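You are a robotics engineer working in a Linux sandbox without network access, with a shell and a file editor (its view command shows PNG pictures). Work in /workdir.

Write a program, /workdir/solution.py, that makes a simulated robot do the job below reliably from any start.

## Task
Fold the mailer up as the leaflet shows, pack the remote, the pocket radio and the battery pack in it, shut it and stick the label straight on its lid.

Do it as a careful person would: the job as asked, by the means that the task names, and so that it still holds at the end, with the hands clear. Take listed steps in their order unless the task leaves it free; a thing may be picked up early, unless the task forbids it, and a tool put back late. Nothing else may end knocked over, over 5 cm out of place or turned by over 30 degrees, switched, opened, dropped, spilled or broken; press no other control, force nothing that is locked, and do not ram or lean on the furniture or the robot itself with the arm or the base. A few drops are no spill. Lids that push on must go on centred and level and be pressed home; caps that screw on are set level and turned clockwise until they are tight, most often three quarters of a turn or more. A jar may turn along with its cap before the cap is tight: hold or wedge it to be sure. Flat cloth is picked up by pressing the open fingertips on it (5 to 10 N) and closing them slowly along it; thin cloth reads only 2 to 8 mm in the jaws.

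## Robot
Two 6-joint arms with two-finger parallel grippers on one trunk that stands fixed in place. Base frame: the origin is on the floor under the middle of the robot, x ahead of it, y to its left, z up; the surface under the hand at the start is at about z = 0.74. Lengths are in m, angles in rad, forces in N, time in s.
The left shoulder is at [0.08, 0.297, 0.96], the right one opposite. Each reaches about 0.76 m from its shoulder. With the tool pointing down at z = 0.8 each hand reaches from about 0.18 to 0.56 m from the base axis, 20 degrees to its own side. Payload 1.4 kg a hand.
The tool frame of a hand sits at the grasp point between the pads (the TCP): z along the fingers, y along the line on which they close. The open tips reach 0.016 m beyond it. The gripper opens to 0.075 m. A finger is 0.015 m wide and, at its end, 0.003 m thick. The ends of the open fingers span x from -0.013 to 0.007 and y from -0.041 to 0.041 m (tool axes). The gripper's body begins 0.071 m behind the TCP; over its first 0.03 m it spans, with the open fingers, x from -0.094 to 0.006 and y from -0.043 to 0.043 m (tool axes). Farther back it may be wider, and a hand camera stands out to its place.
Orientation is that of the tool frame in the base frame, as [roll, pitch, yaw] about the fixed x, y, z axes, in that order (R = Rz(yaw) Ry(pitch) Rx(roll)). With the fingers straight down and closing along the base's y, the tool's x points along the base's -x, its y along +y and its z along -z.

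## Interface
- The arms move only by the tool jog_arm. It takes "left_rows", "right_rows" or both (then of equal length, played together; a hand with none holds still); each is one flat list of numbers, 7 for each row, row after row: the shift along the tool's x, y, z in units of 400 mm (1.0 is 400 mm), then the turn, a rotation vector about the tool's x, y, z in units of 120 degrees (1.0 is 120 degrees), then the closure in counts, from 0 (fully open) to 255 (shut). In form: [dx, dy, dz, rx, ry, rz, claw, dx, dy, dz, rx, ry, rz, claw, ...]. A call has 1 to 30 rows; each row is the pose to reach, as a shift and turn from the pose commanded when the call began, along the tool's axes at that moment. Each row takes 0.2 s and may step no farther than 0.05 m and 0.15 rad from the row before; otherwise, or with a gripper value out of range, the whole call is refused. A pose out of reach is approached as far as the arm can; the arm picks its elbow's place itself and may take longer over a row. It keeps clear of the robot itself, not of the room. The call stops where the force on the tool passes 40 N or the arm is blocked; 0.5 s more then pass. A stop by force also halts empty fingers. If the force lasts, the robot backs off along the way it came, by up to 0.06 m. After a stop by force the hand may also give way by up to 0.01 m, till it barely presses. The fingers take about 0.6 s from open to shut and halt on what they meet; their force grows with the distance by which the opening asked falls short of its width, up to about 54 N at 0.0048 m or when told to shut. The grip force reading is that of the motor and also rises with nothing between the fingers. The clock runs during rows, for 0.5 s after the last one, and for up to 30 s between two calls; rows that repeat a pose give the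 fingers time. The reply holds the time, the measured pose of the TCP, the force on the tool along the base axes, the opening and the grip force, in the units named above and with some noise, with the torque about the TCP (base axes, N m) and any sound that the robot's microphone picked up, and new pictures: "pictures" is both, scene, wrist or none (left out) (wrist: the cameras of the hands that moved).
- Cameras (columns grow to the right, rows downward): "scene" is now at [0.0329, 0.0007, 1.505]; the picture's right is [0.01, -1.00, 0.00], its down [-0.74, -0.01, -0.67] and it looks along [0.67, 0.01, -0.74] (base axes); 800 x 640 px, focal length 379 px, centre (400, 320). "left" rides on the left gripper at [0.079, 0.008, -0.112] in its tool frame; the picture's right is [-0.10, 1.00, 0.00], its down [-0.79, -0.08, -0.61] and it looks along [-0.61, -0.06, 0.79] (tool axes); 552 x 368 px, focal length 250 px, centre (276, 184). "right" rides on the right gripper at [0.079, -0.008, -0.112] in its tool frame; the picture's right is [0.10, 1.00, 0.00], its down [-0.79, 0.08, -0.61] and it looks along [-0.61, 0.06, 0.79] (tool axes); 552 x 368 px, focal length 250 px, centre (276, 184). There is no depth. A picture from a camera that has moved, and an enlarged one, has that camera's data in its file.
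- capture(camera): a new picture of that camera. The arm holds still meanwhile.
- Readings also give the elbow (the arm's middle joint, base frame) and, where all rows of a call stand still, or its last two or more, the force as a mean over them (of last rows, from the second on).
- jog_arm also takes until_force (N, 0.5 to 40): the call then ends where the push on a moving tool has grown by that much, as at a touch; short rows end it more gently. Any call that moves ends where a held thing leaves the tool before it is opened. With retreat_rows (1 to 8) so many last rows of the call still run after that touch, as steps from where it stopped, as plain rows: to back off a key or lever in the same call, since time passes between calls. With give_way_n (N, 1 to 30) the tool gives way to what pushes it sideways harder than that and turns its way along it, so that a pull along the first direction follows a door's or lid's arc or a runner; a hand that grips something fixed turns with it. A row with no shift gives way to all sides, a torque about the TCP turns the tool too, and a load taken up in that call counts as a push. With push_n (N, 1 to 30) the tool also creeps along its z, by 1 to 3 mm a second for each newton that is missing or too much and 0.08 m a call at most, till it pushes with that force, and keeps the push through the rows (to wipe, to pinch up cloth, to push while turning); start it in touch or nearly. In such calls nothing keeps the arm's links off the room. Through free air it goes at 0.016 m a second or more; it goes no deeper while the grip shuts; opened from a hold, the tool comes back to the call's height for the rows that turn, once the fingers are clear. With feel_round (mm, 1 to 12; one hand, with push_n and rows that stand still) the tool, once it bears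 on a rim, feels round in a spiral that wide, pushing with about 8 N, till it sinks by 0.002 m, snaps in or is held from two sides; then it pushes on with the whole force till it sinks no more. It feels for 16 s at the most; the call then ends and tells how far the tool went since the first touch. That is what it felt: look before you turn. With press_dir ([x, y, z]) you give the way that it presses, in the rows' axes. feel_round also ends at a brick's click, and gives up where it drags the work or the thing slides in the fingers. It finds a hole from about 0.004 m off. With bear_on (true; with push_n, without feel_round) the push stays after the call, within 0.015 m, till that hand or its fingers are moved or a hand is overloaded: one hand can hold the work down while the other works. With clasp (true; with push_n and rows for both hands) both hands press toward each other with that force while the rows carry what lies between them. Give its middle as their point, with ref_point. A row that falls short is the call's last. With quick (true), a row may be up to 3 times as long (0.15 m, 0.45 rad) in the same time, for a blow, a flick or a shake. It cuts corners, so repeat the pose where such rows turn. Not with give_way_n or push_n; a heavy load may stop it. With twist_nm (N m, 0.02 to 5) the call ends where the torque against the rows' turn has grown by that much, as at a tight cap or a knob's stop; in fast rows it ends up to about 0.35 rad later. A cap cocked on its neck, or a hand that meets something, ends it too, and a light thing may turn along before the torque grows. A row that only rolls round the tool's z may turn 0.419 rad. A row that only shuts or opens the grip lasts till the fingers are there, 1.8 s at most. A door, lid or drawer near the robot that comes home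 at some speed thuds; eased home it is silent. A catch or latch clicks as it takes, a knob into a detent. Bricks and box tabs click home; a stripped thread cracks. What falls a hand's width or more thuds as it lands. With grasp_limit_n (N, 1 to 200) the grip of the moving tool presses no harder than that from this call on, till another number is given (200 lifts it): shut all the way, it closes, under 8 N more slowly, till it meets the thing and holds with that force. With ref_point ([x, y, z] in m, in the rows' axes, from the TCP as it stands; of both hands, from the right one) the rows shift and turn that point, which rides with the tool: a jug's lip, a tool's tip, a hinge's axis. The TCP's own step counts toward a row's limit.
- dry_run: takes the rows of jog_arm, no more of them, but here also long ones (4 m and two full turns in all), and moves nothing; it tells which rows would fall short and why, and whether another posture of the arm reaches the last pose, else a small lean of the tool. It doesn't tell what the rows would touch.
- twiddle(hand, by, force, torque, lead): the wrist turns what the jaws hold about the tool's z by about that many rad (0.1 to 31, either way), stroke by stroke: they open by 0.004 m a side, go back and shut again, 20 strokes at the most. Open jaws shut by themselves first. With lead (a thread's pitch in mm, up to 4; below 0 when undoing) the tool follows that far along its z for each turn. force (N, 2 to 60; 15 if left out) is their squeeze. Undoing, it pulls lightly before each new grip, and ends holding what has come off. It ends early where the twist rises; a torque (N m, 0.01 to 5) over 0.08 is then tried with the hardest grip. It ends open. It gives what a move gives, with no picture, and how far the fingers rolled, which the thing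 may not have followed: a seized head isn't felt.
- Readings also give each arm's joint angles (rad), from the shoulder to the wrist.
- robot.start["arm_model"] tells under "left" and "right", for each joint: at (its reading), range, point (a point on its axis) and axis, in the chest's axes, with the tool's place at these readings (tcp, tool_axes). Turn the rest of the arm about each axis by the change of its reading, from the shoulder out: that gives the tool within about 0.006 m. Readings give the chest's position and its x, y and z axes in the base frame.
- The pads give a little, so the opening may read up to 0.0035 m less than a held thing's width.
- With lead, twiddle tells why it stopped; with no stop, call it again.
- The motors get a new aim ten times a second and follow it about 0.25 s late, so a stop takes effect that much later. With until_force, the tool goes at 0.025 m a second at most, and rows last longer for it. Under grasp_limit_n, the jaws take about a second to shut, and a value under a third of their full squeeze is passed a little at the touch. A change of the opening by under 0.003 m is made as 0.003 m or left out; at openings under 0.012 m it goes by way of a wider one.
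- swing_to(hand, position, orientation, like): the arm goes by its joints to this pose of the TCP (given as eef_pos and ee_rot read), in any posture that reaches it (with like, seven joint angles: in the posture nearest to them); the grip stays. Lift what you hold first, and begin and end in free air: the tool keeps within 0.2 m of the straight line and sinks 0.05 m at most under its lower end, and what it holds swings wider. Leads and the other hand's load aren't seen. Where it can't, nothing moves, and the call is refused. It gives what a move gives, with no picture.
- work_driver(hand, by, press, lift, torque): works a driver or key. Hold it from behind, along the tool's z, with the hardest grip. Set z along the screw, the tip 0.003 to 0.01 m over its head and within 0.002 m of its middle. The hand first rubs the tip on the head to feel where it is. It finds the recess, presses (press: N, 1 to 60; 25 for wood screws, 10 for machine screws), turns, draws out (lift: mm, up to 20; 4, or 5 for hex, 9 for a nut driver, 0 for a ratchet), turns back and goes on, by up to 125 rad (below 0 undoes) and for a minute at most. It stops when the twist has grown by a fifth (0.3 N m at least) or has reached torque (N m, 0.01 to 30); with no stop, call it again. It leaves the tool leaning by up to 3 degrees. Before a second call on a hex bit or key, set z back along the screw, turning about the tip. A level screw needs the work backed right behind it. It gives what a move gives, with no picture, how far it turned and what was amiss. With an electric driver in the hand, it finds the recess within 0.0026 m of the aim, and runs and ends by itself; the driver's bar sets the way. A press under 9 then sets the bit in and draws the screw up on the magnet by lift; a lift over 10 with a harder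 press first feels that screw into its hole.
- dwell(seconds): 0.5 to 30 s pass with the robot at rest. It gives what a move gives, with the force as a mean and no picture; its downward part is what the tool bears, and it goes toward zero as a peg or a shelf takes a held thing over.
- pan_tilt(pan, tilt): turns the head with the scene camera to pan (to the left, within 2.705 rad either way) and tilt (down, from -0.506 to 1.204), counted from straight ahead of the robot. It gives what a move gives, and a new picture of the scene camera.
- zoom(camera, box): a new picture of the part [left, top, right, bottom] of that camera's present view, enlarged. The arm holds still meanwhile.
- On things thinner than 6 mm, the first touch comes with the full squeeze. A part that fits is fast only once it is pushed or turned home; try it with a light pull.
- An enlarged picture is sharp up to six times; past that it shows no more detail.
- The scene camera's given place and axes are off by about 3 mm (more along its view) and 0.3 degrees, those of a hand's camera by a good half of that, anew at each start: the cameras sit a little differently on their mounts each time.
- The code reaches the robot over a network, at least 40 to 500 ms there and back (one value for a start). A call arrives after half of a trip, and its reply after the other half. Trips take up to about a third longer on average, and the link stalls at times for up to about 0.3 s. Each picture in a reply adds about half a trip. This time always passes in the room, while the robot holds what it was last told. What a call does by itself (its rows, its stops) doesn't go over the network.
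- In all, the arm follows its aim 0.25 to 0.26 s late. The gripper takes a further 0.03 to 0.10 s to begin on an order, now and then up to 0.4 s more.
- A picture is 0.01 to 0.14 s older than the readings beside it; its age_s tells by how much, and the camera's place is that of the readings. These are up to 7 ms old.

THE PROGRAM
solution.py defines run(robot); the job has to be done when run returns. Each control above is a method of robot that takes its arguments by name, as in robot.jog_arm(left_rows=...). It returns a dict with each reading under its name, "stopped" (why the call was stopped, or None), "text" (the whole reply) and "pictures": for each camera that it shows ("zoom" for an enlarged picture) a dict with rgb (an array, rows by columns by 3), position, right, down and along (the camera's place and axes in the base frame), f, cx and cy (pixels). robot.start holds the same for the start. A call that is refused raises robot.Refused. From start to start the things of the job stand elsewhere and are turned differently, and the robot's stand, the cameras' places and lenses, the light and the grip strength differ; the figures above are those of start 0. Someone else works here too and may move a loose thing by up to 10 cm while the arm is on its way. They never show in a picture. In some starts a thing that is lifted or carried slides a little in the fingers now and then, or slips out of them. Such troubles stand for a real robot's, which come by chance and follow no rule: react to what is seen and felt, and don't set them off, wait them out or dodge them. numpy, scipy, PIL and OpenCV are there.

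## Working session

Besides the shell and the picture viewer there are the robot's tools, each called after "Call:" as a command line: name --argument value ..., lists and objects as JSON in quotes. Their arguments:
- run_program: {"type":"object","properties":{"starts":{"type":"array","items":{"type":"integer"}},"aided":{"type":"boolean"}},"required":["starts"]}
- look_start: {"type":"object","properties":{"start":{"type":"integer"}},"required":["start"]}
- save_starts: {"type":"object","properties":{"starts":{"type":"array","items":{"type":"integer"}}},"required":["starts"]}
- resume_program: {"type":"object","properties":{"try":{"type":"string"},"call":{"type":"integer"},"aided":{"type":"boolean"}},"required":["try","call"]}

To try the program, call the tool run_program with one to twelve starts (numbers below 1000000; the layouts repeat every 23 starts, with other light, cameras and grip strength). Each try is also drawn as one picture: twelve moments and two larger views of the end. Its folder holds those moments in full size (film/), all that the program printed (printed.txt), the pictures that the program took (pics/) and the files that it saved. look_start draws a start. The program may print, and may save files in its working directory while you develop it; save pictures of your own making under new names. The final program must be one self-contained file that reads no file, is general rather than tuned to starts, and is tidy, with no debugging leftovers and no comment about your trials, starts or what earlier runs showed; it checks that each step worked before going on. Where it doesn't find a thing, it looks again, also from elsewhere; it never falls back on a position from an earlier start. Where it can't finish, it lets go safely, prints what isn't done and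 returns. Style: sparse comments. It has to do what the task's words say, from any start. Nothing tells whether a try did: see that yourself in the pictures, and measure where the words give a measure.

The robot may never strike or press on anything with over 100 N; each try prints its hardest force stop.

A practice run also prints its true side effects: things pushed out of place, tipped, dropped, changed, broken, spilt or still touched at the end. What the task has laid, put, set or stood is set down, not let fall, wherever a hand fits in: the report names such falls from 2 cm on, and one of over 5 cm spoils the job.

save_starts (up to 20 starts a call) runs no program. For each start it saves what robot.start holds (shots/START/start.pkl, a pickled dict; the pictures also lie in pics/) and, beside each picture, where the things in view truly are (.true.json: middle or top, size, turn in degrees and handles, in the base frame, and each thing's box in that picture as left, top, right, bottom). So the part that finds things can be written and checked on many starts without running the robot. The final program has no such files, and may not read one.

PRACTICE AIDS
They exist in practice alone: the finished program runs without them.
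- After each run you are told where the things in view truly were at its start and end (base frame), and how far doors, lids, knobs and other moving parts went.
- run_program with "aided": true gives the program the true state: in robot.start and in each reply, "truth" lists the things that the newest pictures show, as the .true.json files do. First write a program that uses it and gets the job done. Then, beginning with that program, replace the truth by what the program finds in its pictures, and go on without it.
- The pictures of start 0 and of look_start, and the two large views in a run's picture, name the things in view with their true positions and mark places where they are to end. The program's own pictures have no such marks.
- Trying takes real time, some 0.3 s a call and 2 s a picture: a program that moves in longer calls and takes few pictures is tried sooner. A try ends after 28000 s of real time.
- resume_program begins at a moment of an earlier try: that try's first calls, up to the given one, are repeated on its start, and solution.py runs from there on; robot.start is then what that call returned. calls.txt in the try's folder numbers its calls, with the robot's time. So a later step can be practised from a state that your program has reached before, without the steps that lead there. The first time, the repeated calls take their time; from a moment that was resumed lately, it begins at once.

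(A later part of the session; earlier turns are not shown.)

```bash
cd /workdir; cat src/a_core.py src/b_model.py src/f_plan.py
```

```text
import numpy as np
import cv2
from scipy.optimize import least_squares
from scipy.spatial.transform import Rotation

HANDS = ('left', 'right')
UP = np.array([0.0, 0.0, 1.0])
rad = np.radians


def vec(*a):
    return np.array(a, float)


def sin(degrees):
    return np.sin(rad(degrees))


def cos(degrees):
    return np.cos(rad(degrees))


def unit(v):
    v = np.asarray(v, float)
    return v / np.linalg.norm(v)


def rot(v):
    return cv2.Rodrigues(np.asarray(v, float))[0]


def rotvec(R):
    return Rotation.from_matrix(R).as_rotvec()


def pose(R=np.eye(3), p=(0, 0, 0)):
    T = np.eye(4)
    T[:3, :3], T[:3, 3] = R, p
    return T


def inv(T):
    return pose(T[:3, :3].T, -T[:3, :3].T @ T[:3, 3])


def apply(T, P):
    return np.asarray(P, float) @ T[:3, :3].T + T[:3, 3]


def hinge(point, axis, angle):
    R = rot(np.asarray(axis, float) * angle)
    return pose(R, point - R @ point)


def blend(A, B, t):
    R = rot(rotvec(B[:3, :3] @ A[:3, :3].T) * t) @ A[:3, :3]
    return pose(R, A[:3, 3] + (B[:3, 3] - A[:3, 3]) * t)


def apart(A, B):
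    return np.linalg.norm(A[:3, 3] - B[:3, 3]), np.linalg.norm(rotvec(A[:3, :3].T @ B[:3, :3]))


def near_to(A, B, distance, degrees):
    return max(np.divide(apart(A, B), (distance, rad(degrees)))) < 1


def wrap(a, period=2 * np.pi):
    return (a + period / 2) % period - period / 2


def read_pose(reply, hand):
    return pose(Rotation.from_euler('xyz', reply[hand + '_ee_rot']).as_matrix(), reply[hand + '_eef_pos'])


class Chain:
    """Kinematics of one arm, in the base frame."""
    JOINTS = [0, 1, 3, 4, 5, 6]

    def __init__(self, start, hand):
        m = start['arm_model'][hand]
        chest = pose(np.array(start['chest axes']).T, start['chest position'])
        pick = lambda key: np.array(m[key], float)[self.JOINTS]
        self.at, self.range = pick('at'), pick('range')
        self.point = apply(chest, pick('point'))
        self.axis = np.array([unit(chest[:3, :3] @ a) for a in pick('axis')])
        self.tool = chest @ pose(Rotation.from_matrix(np.array(m['tool_axes']).T).as_matrix(), m['tcp'])

    def links(self, q):
        """How far each link has moved from where it was at the start; q may be a stack of postures."""
        twist = np.zeros((6, 4, 4))
        twist[:, :3, :3] = np.cross(np.eye(3), self.axis[:, None])
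        twist[:, :3, 3] = np.cross(self.point, self.axis)
        d = (q - self.at)[..., None, None]
        T = np.eye(4) + np.sin(d) * twist + (1 - np.cos(d)) * (twist @ twist)
        for k in range(1, 6):
            T[..., k, :, :] = T[..., k - 1, :, :] @ T[..., k, :, :]
        return T

    def frames(self, q):
        T = self.links(q)
        points = (T[..., :3, :3] @ self.point[..., None])[..., 0] + T[..., :3, 3]
        return T[..., 5, :, :] @ self.tool, points, (T[..., :3, :3] @ self.axis[..., None])[..., 0]

    def solve(self, goal, q, margin=0.0, offset=0.0):
        lo, hi = self.range[:, 0] + margin + offset, self.range[:, 1] - margin + offset
        shape, goal = goal.shape[:-2], goal.reshape(-1, 4, 4)
        q = np.clip(np.broadcast_to(q, shape + (6,)), lo, hi).reshape(-1, 6)
        miss, open_ = np.zeros(len(q)), np.arange(len(q))
        for _ in range(30):
            T, points, axes = self.frames(q[open_])
            e = np.c_[goal[open_, :3, 3] - T[:, :3, 3], 0.2 * rotvec(goal[open_, :3, :3] @ T[:, :3, :3].transpose(0, 2, 1))]
            miss[open_] = np.linalg.norm(e, axis=1)
            J = np.concatenate([np.cross(axes, T[:, None, :3, 3] - points), 0.2 * axes], 2)
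            step = np.linalg.solve(J @ J.transpose(0, 2, 1) + 2e-5 * np.eye(6), J @ e[..., None])[..., 0]
            q[open_] = np.clip(q[open_] + step * 0.4 / np.maximum(np.abs(step).max(1, keepdims=True), 0.4), lo, hi)
            open_ = open_[miss[open_] > 1e-4]
            if not len(open_):
                break
        return q.reshape(shape + (6,)), miss.reshape(shape)


# ---------------------------------------------------------------- the mailer
CARD = 0.003


def mirrored(half):
    return half + [(-x, y) for x, y in half[::-1]]


def make_panels():
    """name: (parent, point on the crease, axis, outline), in the flat blank's frame (lid toward +y)."""
    notch = [(10.2 * np.cos(a), -129.3 + 10.2 * np.sin(a)) for a in rad([75, 45, 20, 0])]
    round_ = [(65.5 + 22 * np.cos(a), 291 + 22 * np.sin(a)) for a in rad([0, 22, 45, 68, 90])]
    ear = [(100, 67.5), (157, 67.5), (160.4, 71), (160.4, 110.8), (134, 124.8), (100, 127.2)]
    wing = [(92.3, 131.4), (104.7, 134), (117.8, 142), (130, 155), (140, 170), (148, 184.5), (148, 227), (92.3, 246.7)]
    table = {
        'base': (None, (0, 0), (1, 0), mirrored([(103.2, -64), (103.2, 64)])),
        'front': ('base', (0, -64), (-1, 0), mirrored(notch + [(100, -129.3), (100, -64)])),
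        'back': ('base', (0, 64), (1, 0), mirrored([(100, 64), (100, 129.2)])),
        'lid': ('back', (0, 129.2), (1, 0), mirrored([(92.3, 129.2), (92.3, 253.3)])),
        'flap': ('lid', (0, 253.3), (1, 0), mirrored([(87.5, 253.3)] + round_))}
    for side, s in (('L', -1), ('R', 1)):
        for name, parent, x, outline in (
                ('fear', 'front', 100, [(x, -y) for x, y in ear[::-1]]),
                ('bear', 'back', 100, ear),
                ('wing', 'lid', 92.3, wing),
                ('outer', 'base', 103.2, [(103.2, -65.5), (168.2, -65.5), (168.2, 65.5), (103.2, 65.5)]),
                ('top', 'outer' + side, 168.2, [(168.2, -61.5), (175, -61.4), (175, 61.4), (168.2, 61.5)]),
                ('inner', 'top' + side, 175, [(175, -61.4), (238.6, -58.5), (238.6, 58.5), (175, 61.4)])):
            table[name + side] = (parent, (s * x, 0), (0, -s), [(s * a, b) for a, b in outline[::s]])
    return {n: (p, vec(*c, 500 * CARD) / 1000, vec(*a, 0), np.array(o) / 1000) for n, (p, c, a, o) in table.items()}


PANELS = make_panels()


def panel_frames(B, angles):
    F = {}
    for name, (parent, point, axis, _) in PANELS.items():
        F[name] = B if parent is None else F[parent] @ hinge(point, axis, rad(angles.get(name, 0.0)))
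    return F


def inside(poly, P):
    a, b = poly, np.roll(poly, -1, 0)
    x, y = P[:, :1], P[:, 1:2]
    with np.errstate(divide='ignore', invalid='ignore'):
        cross = ((a[:, 1] > y) != (b[:, 1] > y)) & (x < a[:, 0] + (y - a[:, 1]) * (b[:, 0] - a[:, 0]) / (b[:, 1] - a[:, 1]))
    return cross.sum(1) % 2 == 1


def make_rims(step=0.005):
    """Per panel: points along its outline, their outward normals, and whether the rim is a cut edge."""
    rims = {}
    for name, (_, _, _, poly) in PANELS.items():
        P, N = [], []
        for a, b in zip(poly, np.roll(poly, -1, 0)):
            n = max(1, int(np.linalg.norm(b - a) / step))
            P += [a + (b - a) * (i + 0.5) / n for i in range(n)]
            N += [unit([b[1] - a[1], a[0] - b[0]])] * n
        P, N = np.array(P), np.array(N)
        cut = ~np.any([inside(o[3], P + 0.001 * N) for o in PANELS.values()], 0)
        rims[name] = (np.c_[P, np.zeros(len(P))], np.c_[N, np.zeros(len(P))], cut)
    return rims


RIMS = make_rims()


class View:
    """A picture and its camera."""

    def __init__(self, pic, T=None):
        self.rgb, self.f, self.c = pic['rgb'], pic['f'], vec(pic['cx'] - 0.5, pic['cy'] - 0.5)
        R = Rotation.from_matrix(np.array([pic['right'], pic['down'], pic['along']]).T).as_matrix()
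        self.T = pose(R, pic['position']) if T is None else T
        self.h, self.w = self.rgb.shape[:2]

    def project(self, P, T=None):
        Q = apply(inv(self.T if T is None else T), P)
        return Q[..., :2] / np.maximum(Q[..., 2:], 0.01) * self.f + self.c

    def on_plane(self, uv, z):
        uv = np.asarray(uv, float)
        d = np.concatenate([(uv - self.c) / self.f, np.ones(uv.shape[:-1] + (1,))], -1) @ self.T[:3, :3].T
        return self.T[:3, 3] + d * (z - self.T[2, 3]) / d[..., 2:]

    def sample(self, image, uv):
        uv = uv.astype(np.float32)
        return cv2.remap(image, uv[..., 0], uv[..., 1], cv2.INTER_LINEAR, borderMode=cv2.BORDER_REPLICATE)


def panel_blocks(B, angles, skip=()):
    """Thin blocks that cover the panels; a wing takes two."""
    blocks = []
    for name, T in panel_frames(B, angles).items():
        if name in skip:
            continue
        outline = PANELS[name][3]
        wing = name.startswith('wing')
        for part in (outline[abs(outline[:, 0]) < 0.12], outline[outline[:, 1] > 0.16]) if wing else [outline]:
            blocks.append((T @ pose(p=(*(part.max(0) + part.min(0)) / 2, CARD / 2)), vec(*np.ptp(part, axis=0) / 2, CARD / 2)))
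    return blocks


# ---------------------------------------------------------------- finding room for the hands
def other(job, arm):
    return job.right if arm is job.left else job.left


def blocks(job, angles=None, skip=()):
    return FIXED + [block for name, block in job.things.items() if name not in skip] + panel_blocks(job.B, {**job.angles, **(angles or {})}, skip)


def choose(job, arm, stroke, ranges, states=None, gap=0.0, avoid=None, name='', skip=(), least=-0.03):
    """The arguments of `stroke`, out of all in `ranges`, whose poses are in reach and have most room.

    The first value of each range is the one liked best. `states` gives the panels' angles at each pose."""
    index = np.array(list(np.ndindex(*map(len, ranges))))
    options = [[r[i] for r, i in zip(ranges, row)] for row in index]
    q, miss = arm.joints_for(np.array([stroke(*o) for o in options]), arm.chain.at)
    slack = arm.slack(q).min(1)
    ok = np.flatnonzero((miss.max(1) < 0.001) & (slack > 0.03))
    if not len(ok):
        raise Trouble(f'the {arm.hand} arm cannot reach {name}')
    balls = arm.balls(q[ok], gap)
    room = np.min([(gap_to_blocks(balls[:, k], blocks(job, state, skip)) - ROOM).min(1)
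                   for k, state in enumerate(states or [None] * q.shape[1])], 0)
    if avoid is not None:
        room = np.minimum(room, [gap_to_balls(b, avoid).min() - 0.012 for b in balls])
    score = np.minimum(room, 0) * 3 + np.minimum(room, 0.012) + 0.02 * np.minimum(slack[ok], 0.3) - 0.0007 * index[ok].sum(1)
    best = score.argmax()
    explain(job, name, arm, options[ok[best]], room[best], slack[ok[best]], balls[best], states, skip, avoid)
    if room[best] < least:
        raise Trouble(f'the {arm.hand} hand has no room at {name}')
    return options[ok[best]], balls[best]


def go(job, arm, T, claw=None, **options):
    """Take a hand to a pose by a way that is clear of everything."""
    goal, miss = arm.joints_for(T, arm.chain.at)
    job.bot.note_miss(arm, miss, -1)
    claw = arm.claw if claw is None else claw
    near, beside = blocks(job), other(job, arm)
    beside = beside.balls(beside.q, beside.gap)
    gaps = [gap_for(arm.claw), gap_for(claw)]

    def clearance(balls):
        return np.minimum(gap_to_blocks(balls, near), gap_to_balls(balls, beside))
    ends = np.array([arm.aim_q, goal])
    at_ends = [arm.balls(q, g) for q, g in zip(ends, gaps)]
    at_ends = [(b[:, :3], clearance(b)) for b in at_ends]

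    def judge(vias):
        route = np.concatenate([np.broadcast_to(ends[0], (len(vias), 1, 6)), vias, np.broadcast_to(goal, (len(vias), 1, 6))], 1)
        Q = np.concatenate([np.linspace(route[:, k], route[:, k + 1], n, axis=1)[:, 1:] for k, n in enumerate((8, 17, 8))], 1)
        lack = 0
        for part, gap in [(slice(0, 16), gaps[0]), (slice(7, None), gaps[1])] if gaps[0] != gaps[1] else [(slice(None), gaps[0])]:
            balls = arm.balls(Q[:, part], gap)
            P = balls[..., :3]
            wanted = np.minimum(0.022, np.minimum(*[c - 0.002 + 0.15 * np.linalg.norm(P - p, axis=-1) for p, c in at_ends]))
            stride = np.linalg.norm(np.gradient(P, axis=1), axis=-1)
            lack = np.maximum(lack, (wanted + np.maximum(stride / 2 - 0.012, 0) - clearance(balls)).max((1, 2)))
        return lack, abs(np.diff(route, axis=1)).max(2).sum(1)
    raised = [arm.joints_for(np.array([shifted(arm.true(q), h * UP) for q in ends]), ends, 0.1)[0] for h in (0.03, 0.06, 0.1, 0.16)]
    vias = np.array([np.linspace(*ends, 6)[[1, 4]]] + raised + [[a[0], b[1]] for a in raised for b in raised])
    dice = np.random.default_rng(0)
    for spread in (0.3, 0.2, 0.3, 0.12, 0.2, 0.08, 0.05, 0):
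        lack, length = judge(vias)
        order = np.argsort(lack + 0.002 * length)
        if lack[order[0]] < 0.002 or not spread:
            break
        best = vias[order[:4]]
        vias = np.concatenate([best, np.repeat(best, 20, 0) + dice.normal(0, spread, (80, 2, 6)) * [0.6, 0.6, 0.8, 1, 1, 1]])
        vias = np.clip(vias, arm.chain.range[:, 0] + 0.05, arm.chain.range[:, 1] - 0.05)
    if lack[order[0]] > 0.003:
        print('  go', arm.hand, 'lack %.0f' % (lack[order[0]] * 1e3), 'ends', [round(c.min() * 1e3) for _, c in at_ends])
    if lack[order[0]] > 0.02:
        raise Trouble(f'the {arm.hand} hand found no clear way')
    a, b = vias[order[0]]
    reply = job.bot.glide({arm: [(a, arm.claw), ((a + b) / 2, claw), (b, claw), (goal, claw)]}, **options)
    if apart(arm.now, T)[0] > 0.025:
        raise Trouble(f'the {arm.hand} hand did not arrive')
    return reply


def go_laden(job, arm, T, load, **options):
    """The same with a thing in the fingers, given as balls in the tool frame."""
    arm.load = load
    try:
        return go(job, arm, T, **options)
    finally:
        arm.load = load[:0]


def go_both(job, goals):
    """Take the hands to their (pose, claw), the one first whose goal is free."""
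    def room(arm):
        T, claw = goals[arm]
        beside = other(job, arm)
        return gap_to_balls(arm.balls(arm.joints_for(T, arm.chain.at)[0], gap_for(claw)), beside.balls(beside.q, beside.gap)).min()
    order = sorted(goals, key=room, reverse=True)
    if room(order[0]) < 0.01:
        go(job, other(job, order[0]), rest_pose(other(job, order[0])))
    for arm in order:
        go(job, arm, *goals[arm])
```

```bash
cd /workdir; cat src/g_fold.py
```

```text
# ---------------------------------------------------------------- holding the mailer
def side_of(job, arm):
    """The sign of the mailer's x on this arm's side, and the letter of the panels there."""
    return (-1, 'L') if arm is job.left else (1, 'R')


def inward(job, arm, tip, azimuth, tilt, roll=0.0):
    """A pose written for the right hand; the left hand gets its mirror image."""
    if arm is job.left:
        return job.tool((-tip[0], tip[1], tip[2]), 180 - azimuth, tilt, -roll)
    return job.tool(tip, azimuth, tilt, roll)


def by_finger(job, T, gap, toward):
    """Shift a pose so that the open finger on the given side is where the shut tips were."""
    return shifted(T, -np.sign(T[:3, 1] @ job.way(*toward)) * gap / 2 * T[:3, 1])


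def hold_down(job, arm, xs, ys, azimuths, avoid, states, claw=SHUT, tilts=(35, 20, 45, 10), rolls=(0, 180, -30, 30, -60, 60, -90, 90), first=None, z=CARD * 1000, force=17):
    """Press the card on the table, clear of the other hand's stroke; that hand goes to `first` meanwhile."""
    def stroke(x, y, *turn):
        return [inward(job, arm, (x, y, z + 2), *turn)] * len(states)
    option, _ = choose(job, arm, stroke, (xs, ys, azimuths, tilts, rolls), states, gap_for(claw), avoid, 'a place to hold the mailer')
    arm.held = stroke(*option)[0]
    go_both(job, {arm: (shifted(arm.held, 0.025 * UP), claw), **({other(job, arm): first} if first else {})})
    job.bot.move({arm: [shifted(arm.held, h * UP) for h in (0.008, 0.003, -0.001)] + [arm.pressing(arm.held, -f * UP) for f in (2.5, 4, force)]}, speed=0.1)
    say(job, arm, 'hold')


def let_go(job, arm, lift=0.025):
    job.bot.move({arm: [arm.held, shifted(arm.held, lift * UP)]})


def clamp_pose(job, arm, out, z, stands):
    """Once the box stands, the hand stays above what lies in it and off the lid's folds."""
    return inward(job, arm, (52, -64 - out, max(z, 35 + z / 2)), 180, 42) if stands else inward(job, arm, (20, -64 - out, z), 180, 30)


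def clamp(job, arm):
    """Take the front wall by its faces, stand it upright and press it on the table."""
    stands = 'front' in job.locked
    out, gap = (0, 0.026) if stands else (33 * cos(job.angles['front']), 0.075)
    go(job, arm, clamp_pose(job, arm, out, 85, stands), claw_for(gap))
    job.bot.move({arm: [clamp_pose(job, arm, out, 14, stands), (clamp_pose(job, arm, out, 11, stands), claw_for(min(gap, 0.045)))]})
    job.bot.move({arm: (clamp_pose(job, arm, 0, 10, stands), SHUT)}, speed=0.02, rest=6, grasp_limit_n=35)
    say(job, arm, f'clamped {arm.gap}')
    if not 0.0005 < arm.gap < 0.007:
        raise Trouble('the front wall is not in the fingers')
    arm.held, job.holder = shifted(clamp_pose(job, arm, 0, 10, stands), -0.004 * UP), arm
    job.bot.move({arm: arm.pressing(arm.held, -15 * UP)}, speed=0.1)
    job.angles['front'] = 89


def unclamp(job, arm):
    out, gap = (0, 0.026) if 'front' in job.locked else (0.008, 0.075)
    job.bot.move({arm: shifted(arm.held, 0.005 * UP)})
    job.bot.grip({arm: claw_for(gap)}, grasp_limit_n=200)
    job.holder = None
    job.bot.move({arm: [shifted(arm.held, job.way(0, -out, z)) for z in (0.014, 0.088 - job.tip_of(arm)[2] / 1000)]})


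def hold_with(job, arm):
    """Have this hand, or none, hold the mailer."""
    if job.holder is arm:
        return
    job.free_view()
    if job.holder:
        unclamp(job, job.holder)
        job.free_view()
        job.look()
    if arm:
        clamp(job, arm)
        job.look()


def carry(job, arm, goal):
    """A hand takes the box to a new place and presses it down there."""
    for _ in range(3):
        if near_to(job.B, goal, 0.015, 3.5):
            return
        hold_with(job, arm)
        job.free_view()
        step = goal @ inv(job.B)
        way = [shifted(T, 0.008 * UP) for T in (arm.held, step @ arm.held)]
        arm.held, job.B = step @ arm.held, goal
        job.bot.move({arm: way + [arm.held]}, speed=0.1)
        if arm.gap < 0.0005:
            raise Trouble('the mailer slipped out of the fingers')
        job.bot.move({arm: arm.pressing(arm.held, -14 * UP)}, speed=0.1)
        say(job, arm, 'carried')
        job.look()


# ---------------------------------------------------------------- folding
def front_edge(angle):
    return vec(-64 - 65.3 * cos(angle), 65.3 * sin(angle))


def by_corner(job, T, gap, corner, lean):
    """Lean a pose sideways, and shift it so that the corner of its nearer finger is at the given place."""
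    R = rot(job.way(0, rad(lean), 0)) @ T[:3, :3]
    return pose(R, job.at(*corner) - R @ vec(0.0065, -np.sign(R[:, 1] @ job.way(0, 1, 0)) * gap / 2, TIP))


def front_pad(job, arm, angle, tilt, x, lean):
    """One open finger lies against the front wall's edge, its tip reaching under the wall."""
    s, slope = side_of(job, arm)[0], min(tilt, 90 - angle)
    y, z = front_edge(angle) + 14 * vec(sin(slope), -cos(slope))
    return by_corner(job, inward(job, arm, (0, 0, 0), 90, tilt, -90), 0.075, (s * x, y, max(z, 5)), s * lean)


def front_push(job, arm, angle, *option):
    """The aim that drives the wall on; while the edge rides on the pad it is also pushed toward its crease."""
    along, across = np.interp(angle, (10, 25, 60, 140), (1, 7, 7, 5)), np.interp(angle, (10, 18, 35, 55), (2, 5, 5, 0))
    force = job.way(0, along * sin(angle) + across * cos(angle), along * cos(angle) - across * sin(angle))
    return arm.pressing(front_pad(job, arm, angle, *option), force, job.at(side_of(job, arm)[0] * option[1], *front_edge(angle)))


def crease_front(job):
    """One finger presses the base while the other draws the front wall's edge up."""
    bot, arm = job.bot, job.right

    def pinch(x, y, z, tilt):
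        return by_corner(job, job.tool((0, 0, 0), 90, tilt, -90), arm.gap, (x, y, z), 22)

    def near_pad():
        return apply(inv(job.B) @ arm.now, [0.0065, -np.sign(arm.now[:3, 1] @ job.way(0, 1, 0)) * arm.gap / 2, TIP]) * 1000

    def follow_pad():
        job.B = shifted(job.B, job.way(0, near_pad()[1] - edge, 0) / 1000)

    def turned(angle):
        return hinge(job.at(0, -64, 1.5), job.way(-1, 0, 0), rad(angle)) @ pinch(x, edge, 0, 3)

    def lifted(angle):
        return arm.pressing(turned(angle), job.way(0, 1, -20), job.at(x, -60, 3))
    edge = front_edge(job.angles.get('front', 0))[0]
    go(job, job.left, rest_pose(job.left))
    go(job, arm, pinch(30, -137, 35, 8), OPEN)
    bot.move({arm: pinch(30, -137, 6, 8)})
    bot.settle({arm: pinch(30, -137, 6, 8)}, 0.002, 1)
    bot.move({arm: arm.pressing(pinch(30, -137, 0, 8), -1.5 * UP, job.at(30, -137, 0))}, speed=0.04, rest=1)
    say(job, arm, f'down {near_pad()}')
    for ahead in (3, 8, 13, 18):
        bot.move({arm: arm.pressing(pinch(38 + ahead, edge + ahead, 0, 8), job.way(1.5, 1.5, -1.5), job.at(41, edge, 0))}, speed=0.04)
        say(job, arm, f'touch {near_pad()}')
        if near_pad()[1] > edge + 1.5:
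            break
    follow_pad()
    x = near_pad()[0]
    bot.move({arm: [arm.pressing(pinch(x, edge, 0, 3), job.way(0, 0.5, -4)), lifted(0)]}, speed=0.08)
    say(job, arm, f'pressed {near_pad()}')
    bot.move({arm: (lifted(0), claw_for(0.065))}, grasp_limit_n=28, rest=2)
    say(job, arm, f'squeezed {arm.gap} {near_pad()}')
    follow_pad()
    last = next(a for a in range(48, 0, -2) if arm.slack(arm.joints_for(turned(a), arm.q, -0.3)[0]) > 0.12)
    for part in (((7, 0.062), (14, 0.059), (21, 0.057)), ((28, 0.057), (35, 0.057)), (((35 + last) / 2, 0.057), (last, 0.057))):
        bot.move({arm: [(lifted(a), claw_for(g)) for a, g in part]}, speed=0.07, heed_slips=True)
        say(job, arm, f'lifted {arm.gap} {bot.reply["right_gripper_force"]} {near_pad()}')
        if bot.reply['stopped'] or arm.gap < 0.058:
            break
    bot.wait(4)
    say(job, arm, f'waited {arm.gap}')
    bot.move({arm: (shifted(arm.now, 0.002 * UP), claw_for(0.057))})
    bot.grip({arm: OPEN}, grasp_limit_n=200)
    bot.move({arm: [shifted(arm.aim, job.way(0, -0.012, 0.015)), pinch(x, -150, 70, 0)]})
    job.look(front=26)


def behind_back(x, angle, r, out=0):
    """A point on the outer face of the back wall and lid, r from the crease."""
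    return x, 64 + r * cos(angle) + out * sin(angle), r * sin(angle) - out * cos(angle)


def raise_back(job):
    """The right hand rocks the blank on its front crease; the left gets under the lid's wing and lifts."""
    bot, left, right = job.bot, job.left, job.right

    def pad(angle, azimuth, twist, x=-120):
        return by_finger(job, job.tool(behind_back(x, angle, 150), azimuth, 60 + min(angle, 30) / 4, twist * angle - 90), 0.075, (0, 0, -1))
    low = np.clip(job.angles['front'] / 3, 5, 11)
    arc = (low, 20, 35, 60, 80, 95)
    option, swept = choose(job, left, lambda *o: [pad(a, *o) for a in arc] + [shifted(pad(low, *o, -175), 0.02 * UP), pad(32, *o, -185)],
                           ((25, 30, 20, 35, 42), (0.4, 0.3, 0.5, 0.2, 0)), [{'back': a + 9} for a in arc], 0.075, name='the lid')
    right.held = job.tool((30, -110, 5), 90, 0, -90)
    go_both(job, {left: (shifted(pad(low, *option, -175), 0.02 * UP), OPEN), right: (shifted(right.held, 0.05 * UP), SHUT)})
    bot.move({right: [shifted(right.held, 0.007 * UP), right.pressing(right.held, -6 * UP)]}, speed=0.1)
    say(job, right, 'seesaw')
    bot.move({left: [pad(low, *option, -175), pad(low, *option)]})
    let_go(job, right, 0.06)
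    say(job, left, 'under')
    hold_down(job, right, (0, 20, 40), (25, 18), (160, 140, 180, 120), swept, [{'back': a + 5} for a in arc])
    bot.move({left: [left.pressing(pad(a, *option), job.way(1, 0, 0) + 3 * job.normal('back', back=a)) for a in (18, 30, 45, 60, 75, 85, 95)]}, speed=0.1)
    say(job, left, 'lifted')
    bot.wait(3)
    bot.move({left: [pad(a, *option) for a in (75, 60, 45, 35)] + [pad(32, *option, -185)]})
    let_go(job, right)
    job.angles['wingL'] += 8
    job.look(back=48)


def overfold_back(job):
    """Draw the lid over by its far end, where that takes little force; then press the back wall down till its crease has set."""
    bot, left, right = job.bot, job.left, job.right
    start = job.angles['back'] - 12

    def tip(k, turn, tilt, roll, angle=None):
        def at(*values):
            return np.interp(k, range(7), values)
        angle = angle or at(*np.maximum((start, start + 22, 82, 105, 135, 143, 153), start + 12 * np.arange(7).clip(0, 3)))
        point = behind_back(at(-120, -112, -66, -62, -55, -35, -20), angle, at(140, 150, 205, 210, 200, 130, 58), 3)
        return job.tool(point, at(22, 15, 0, -8, -15, -20, -25) + turn, at(58, 58, tilt, tilt - 4, tilt - 12, 38, 30), at(-90, -90, roll, roll, roll, roll, roll))

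    def press(k, force, angle=None):
        return left.pressing(tip(k, *option, angle), force * job.normal('back', back=angle or slope(k)))

    def slope(k):
        return np.interp(k, (0, 2, 3, 4, 6), (start + 12, max(82, start + 24), 105, 135, 153))

    def reached():
        _, y, z = job.tip_of(left) - vec(0, 64, 1.5)
        return 180 - np.degrees(np.arctan2(z, -y) - np.arcsin(4 / max(np.hypot(y, z), 20)))
    ks, back = np.arange(0, 6.1, 0.5), ((6, 140), (5.5, 125), (4.8, 110), (3.6, 95), (2.6, 82))
    option, swept = choose(job, left, lambda *o: [tip(k, *o) for k in ks] + [tip(k, *o, angle) for k, angle in back],
                           ((0, 8, -8, 16, -16), (58, 50, 65), (-90, -60, -120, -30)),
                           [{'back': slope(k) + 3 * (k < 6)} for k in ks] + [{'back': angle + 6} for _, angle in back], name='the lid')
    hold_down(job, right, (205, 195), (10, -10), (180, 165, 195, 150), swept, [{'back': slope(k)} for k in ks], OPEN, (35, 20, 10, 42), (0, 180),
              first=(shifted(tip(0, *option), job.way(-0.05, 0, 0)), SHUT))
    bot.move({left: [press(k, min(k, 2)) for k in ks[:9]]}, speed=0.12)
    say(job, left, f'over {reached()}')
    bot.move({left: [press(k, force) for k, force in zip(ks[9:], (3, 4, 6, 9))]}, speed=0.1)
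    say(job, left, f'down {reached()}')
    force = 11
    for _ in range(6):
        force = np.clip(force + np.clip(0.4 * (155 - reached()), -3, 3), 4, 17)
        bot.move({left: press(6, force, 156)}, speed=0.05, rest=6)
        say(job, left, f'pressed {force:.0f} {reached():.0f}')
    bot.move({left: [tip(k, *option, angle) for k, angle in back]})
    let_go(job, right)
    job.look(back=92, bearL=-30, bearR=-30)


def raise_front(job, arm):
    """One open finger gets under the creased front wall and pushes it over."""
    bot, holder = job.bot, other(job, arm)
    for last, ys, gap in ((86, (-8, 0), 0.075), (140, (25, 32), 0.045)):
        arc = np.linspace(job.angles['front'] - 6, last, 6)
        states = [{'front': a + 3} for a in arc]
        option, swept = choose(job, arm, lambda *o: [front_pad(job, arm, a, *o) for a in arc], ((20, 15, 10, 25), (35, 20, 50), (20, 12)), states, 0.075, name='the front wall')
        hold_down(job, holder, (30, 50, 70), ys, (180,), swept, states, claw_for(gap), (35, 28, 42, 20), (0, 180),
                  first=(shifted(front_pad(job, arm, arc[0], *option), job.way(0, -0.015, 0.003)), OPEN))
        bot.move({arm: front_pad(job, arm, arc[0], *option), holder: holder.pressing(holder.held, job.way(0, -3, -17))})
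        bot.move({arm: [front_push(job, arm, a, *option) for a in np.linspace(arc[0], last, 11)[1:]]}, speed=0.1)
        say(job, arm, f'front {last}')
        bot.wait(4)
        bot.move({arm: [front_pad(job, arm, a, *option) for a in np.linspace(last - 10, 0.55 * last - 18, 5)]})
        let_go(job, holder)
        job.look(front=0.55 * last)


def fold_ear(job, arm, kind):
    s, letter = side_of(job, arm)
    ear, t = kind + letter, -1 if kind == 'fear' else 1

    def tip(angle, first, last, tilt, roll):
        point = job.on(ear, s * 145, t * 90, -4, **{ear: angle}) * [s, 1, 1]
        return inward(job, arm, point, 180 + t * np.interp(angle, (0, 150), (first, last)), tilt, roll)
    first = min(job.angles.get(ear, 0), 0) - 25
    arc, holder = np.linspace(first, 145, 15), other(job, arm)
    option, _ = choose(job, arm, lambda *o: [tip(a, *o) for a in arc], ((40, 25, 10, -5), (-20, -35, 0, -50), (45, 35, 55, 63), (90, 45, 0, 135, 180)),
                       [{ear: max(a, first + 25)} for a in arc], 0, holder.balls(holder.q, 0), 'an ear')
    go(job, arm, tip(first, *option), SHUT)
    job.bot.move({arm: [arm.pressing(tip(a, *option), (3.5 - a / 100) * job.normal(ear, **{ear: a})) for a in np.linspace(first + 30, 148 + 4 * t, 10)]}, speed=0.12)
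    say(job, arm, ear)
    job.bot.wait(5)
    job.bot.move({arm: [tip(a, *option) for a in (135, 120, 100, 80, 60, 45)]})
    job.look(**{ear: 80})


def lean_back(job, arm, panel, angle, force):
    """Push the lid away from the robot, out of the hands' way; `panel` is the one whose crease gives."""
    holder, first = other(job, arm), job.angles.get(panel, 0) + 7

    def tip(a, azimuth, tilt, roll):
        return inward(job, arm, job.on('lid', 70, 225, 6, **{panel: a}), azimuth, tilt, roll)
    arc = np.linspace(first, angle, 4)
    option, _ = choose(job, arm, lambda *o: [tip(a, *o) for a in arc], ((115, 100, 130), (55, 45, 65), (90, 0, -90, 45)),
                       [{panel: a - 3} for a in arc], 0, holder.balls(holder.q, 0), 'the lid')
    go(job, arm, tip(first, *option), SHUT)
    job.bot.move({arm: [arm.pressing(tip(a, *option), -force * job.normal('lid', **{panel: a})) for a in arc[1:]]}, speed=0.1, rest=int(3 * force))
    say(job, arm, 'leant')
    job.bot.move({arm: [tip(a, *option) for a in arc[-2::-1]]})
    job.look(**{panel: 0.45 * angle + 0.55 * (first - 7)})


def stand_up(job, arm, panel, angle, rests_at, seconds):
    """Push the lid forward from behind; `panel` is the one whose crease gives."""
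    holder, first = other(job, arm), job.angles[panel] - 10

    def tip(a, azimuth, tilt, roll, x=75):
        return inward(job, arm, job.on('lid', x, 214, -3, **{panel: a}), azimuth, tilt, roll)
    option, _ = choose(job, arm, lambda *o: [tip(first, *o, 170), tip(first, *o), tip(angle, *o)], ((180, 195, 165), (50, 40, 60), (90, 45, 0)),
                       [{}, {}, {panel: angle + 4}], 0, holder.balls(holder.q, 0), 'the lid')
    go(job, arm, tip(first, *option, 170), SHUT)
    job.bot.move({arm: [tip(a, *option) for a in np.linspace(first, angle, 4)]}, speed=0.1, rest=5 * seconds)
    say(job, arm, 'upright')
    job.bot.move({arm: [tip(first, *option), tip(first, *option, 170)]}, speed=0.1)
    job.look(**{panel: rests_at})


def side_pose(job, arm, tip, tilt, gap, y, lean):
    """The hand leans toward the robot, clear of the lid; `tip` is the inner fingertip."""
    T = inward(job, arm, (tip[0], y, tip[2]), 180, tilt, 90)
    T = hinge(apply(T, [0, 0, TIP]), job.way(1, 0, 0), rad(lean)) @ T
    return by_finger(job, T, gap, (-side_of(job, arm)[0], 0, 0))


def on_side(job, outer, rolled, r):
    """A point on the outer face of the side, r beyond the top of the outer wall."""
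    return job.on('innerR' if r > 0 else 'outerR', 168 + r, 0, -3, outerR=outer, topR=min(rolled, 90), innerR=max(rolled - 90, 0))


def side_push(job, arm, outer, rolled, r, tilt, gap, force, place):
    """A row in which the inner fingertip pushes on the side; from the level position on it pushes straight down."""
    slope = outer + (min(rolled, 180 - outer) if r > 0 else 0)
    push = force * job.way(-side_of(job, arm)[0] * sin(slope), 0, cos(slope))
    return arm.pressing(side_pose(job, arm, on_side(job, outer, rolled, r), tilt, gap, *place), push), claw_for(gap)


def side_place(job, arm, steps, state):
    letter, holder = side_of(job, arm)[1], other(job, arm)
    return choose(job, arm, lambda *place: [side_pose(job, arm, tip, tilt, gap, *place) for tip, tilt, gap in steps], ((-15, -25, -35), (12, 20, 28)),
                  [state] * len(steps), max(s[2] for s in steps), holder.balls(holder.q, 0), 'the side', [n + letter for n in ('outer', 'top', 'inner', 'fear', 'bear')])[0]


def crease_side(job, arm):
    """The clamp tips the box so that a finger gets under the side; the finger lifts the outer wall and folds its top over."""
    bot, holder = job.bot, other(job, arm)
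    s, letter = side_of(job, arm)
    lift = [(a, 0, -18, 58 - a / 4, 0, 6) for a in (17, 25, 37, 45, 62, 70, 82, 90)]
    fold = [(90, 5, 15, 35, 0, 5), (90, 10, 38, 32, 0, 5), (90, 35, 38, 25, 0, 5), (90, 60, 38, 20, 0, 5), (80, 85, 38, 20, 0, 5), (74, 98, 38, 20, 0, 5)]
    place = side_place(job, arm, [((245, 0, 10), 58, 0)] + [(on_side(job, *p[:3]), *p[3:5]) for p in lift[::7] + fold[1::2]], {})

    def under(x, z):
        return side_pose(job, arm, (x, 0, z), 58, 0, *place)
    go(job, arm, under(260, 16), SHUT)
    bot.move({holder: [holder.held, hinge(job.at(-s * job.half_width(-s), 0, 0), job.way(0, -s, 0), np.arctan(58 / (238 + job.half_width(-s)))) @ holder.held]})
    say(job, holder, 'tilted')
    bot.move({arm: [under(245, 10), under(210, 10)]}, speed=0.08)
    bot.move({holder: [holder.held, holder.pressing(holder.held, -15 * UP)]}, speed=0.1)
    bot.move({arm: [arm.pressing(under(x, 10), job.way(-3 * s, 0, 3)) for x in (185, 165, 148)] + [side_push(job, arm, *p, place) for p in lift]}, speed=0.09)
    say(job, arm, 'outer up')
    for p in fold:
        bot.move({arm: side_push(job, arm, *p, place)}, speed=0.06)
        say(job, arm, f'fold {p}')
    bot.wait(4)
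    say(job, arm, 'held')
    bot.move({arm: [side_pose(job, arm, on_side(job, outer, rolled, 42), 35, 0, *place) for outer, rolled in ((60, 100), (54, 80), (48, 60), (42, 50))]})
    job.look(**{'outer' + letter: 50, 'top' + letter: 60, 'inner' + letter: 10})


def latch_side(job, arm):
    """The open fingers straddle the side, roll the inner wall down and squeeze its tabs into the slots."""
    bot = job.bot
    s, letter = side_of(job, arm)
    outer, rolled = job.angles['outer' + letter], job.angles['top' + letter] + job.angles['inner' + letter]
    level = max(rolled, 90)
    steps = [(outer - 8, rolled - 12, 42, 45, 0.06, 0), (outer + 5, rolled, 42, 42, 0.06, 2), (72, (rolled + level) / 2, 42, 30, 0.06, 3), (88, level, 42, 12, 0.056, 4),
             (90, level + 8, 40, 0, 0.054, 6), (90, 118, 42, 0, 0.052, 8), (90, 135, 42, 0, 0.042, 10)]
    place = side_place(job, arm, [(on_side(job, *p[:3]), *p[3:5]) for p in steps[::2]], {'back': 90})
    go(job, arm, *side_push(job, arm, *steps[0], place))
    for p in steps[1:]:
        bot.move({arm: side_push(job, arm, *p, place)}, speed=0.06)
        say(job, arm, f'roll {p}')
    holder = other(job, arm)

    def squeeze(gap, z, force):
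        T = side_pose(job, arm, (104.7 - 1000 * gap, 0, z), 0, gap, *place)
        bot.move({arm: (arm.pressing(T, -force * UP), claw_for(gap)), holder: holder.pressing(holder.held, -8 * UP)}, speed=0.04, rest=2)
        say(job, arm, f'gap {gap} {arm.gap} {bot.reply[arm.hand + "_gripper_force"]}')
    bot.heard = []
    for gap in (0.033, 0.026, 0.019):
        squeeze(gap, 20, 4)
    for last in (0.0105, 0.01, 0.0095, 0.009):
        for gap, z, force in ((0.014, 20, 2), (last, 16, 5), (last, 5, 8)):
            squeeze(gap, z, force)
        bot.wait(1)
        if bot.heard:
            break
    bot.move({arm: (side_pose(job, arm, (87, 0, 12), 0, 0.026, *place), claw_for(0.026))}, speed=0.05)
    bot.move({arm: side_pose(job, arm, (87, 0, 95), 0, 0.026, *place)})
    job.look(**{'outer' + letter: 90, 'top' + letter: 85, 'inner' + letter: 95, 'back': 90})
    if job.angles['outer' + letter] > 84:
        latched = {n + letter: a for n, a in (('outer', 90), ('top', 85), ('inner', 95), ('fear', 90), ('bear', 90))}
        job.angles.update(latched, front=90, back=90)
        job.locked.update(latched, ['front', 'back'] * bool(job.locked))


def by_faces(job, panel, state, point, direction, flip, back=0):
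    """The pose that holds a panel at `point`, the fingers lying in its plane along `direction` (degrees, flat blank)."""
    along = vec(cos(direction), sin(direction), 0)
    T = tool_at(vec(*point, 1.5) / 1000 - back * along, along, flip * np.cross(UP, along))
    return panel_frames(job.B, {**job.angles, **state})[panel] @ T
```

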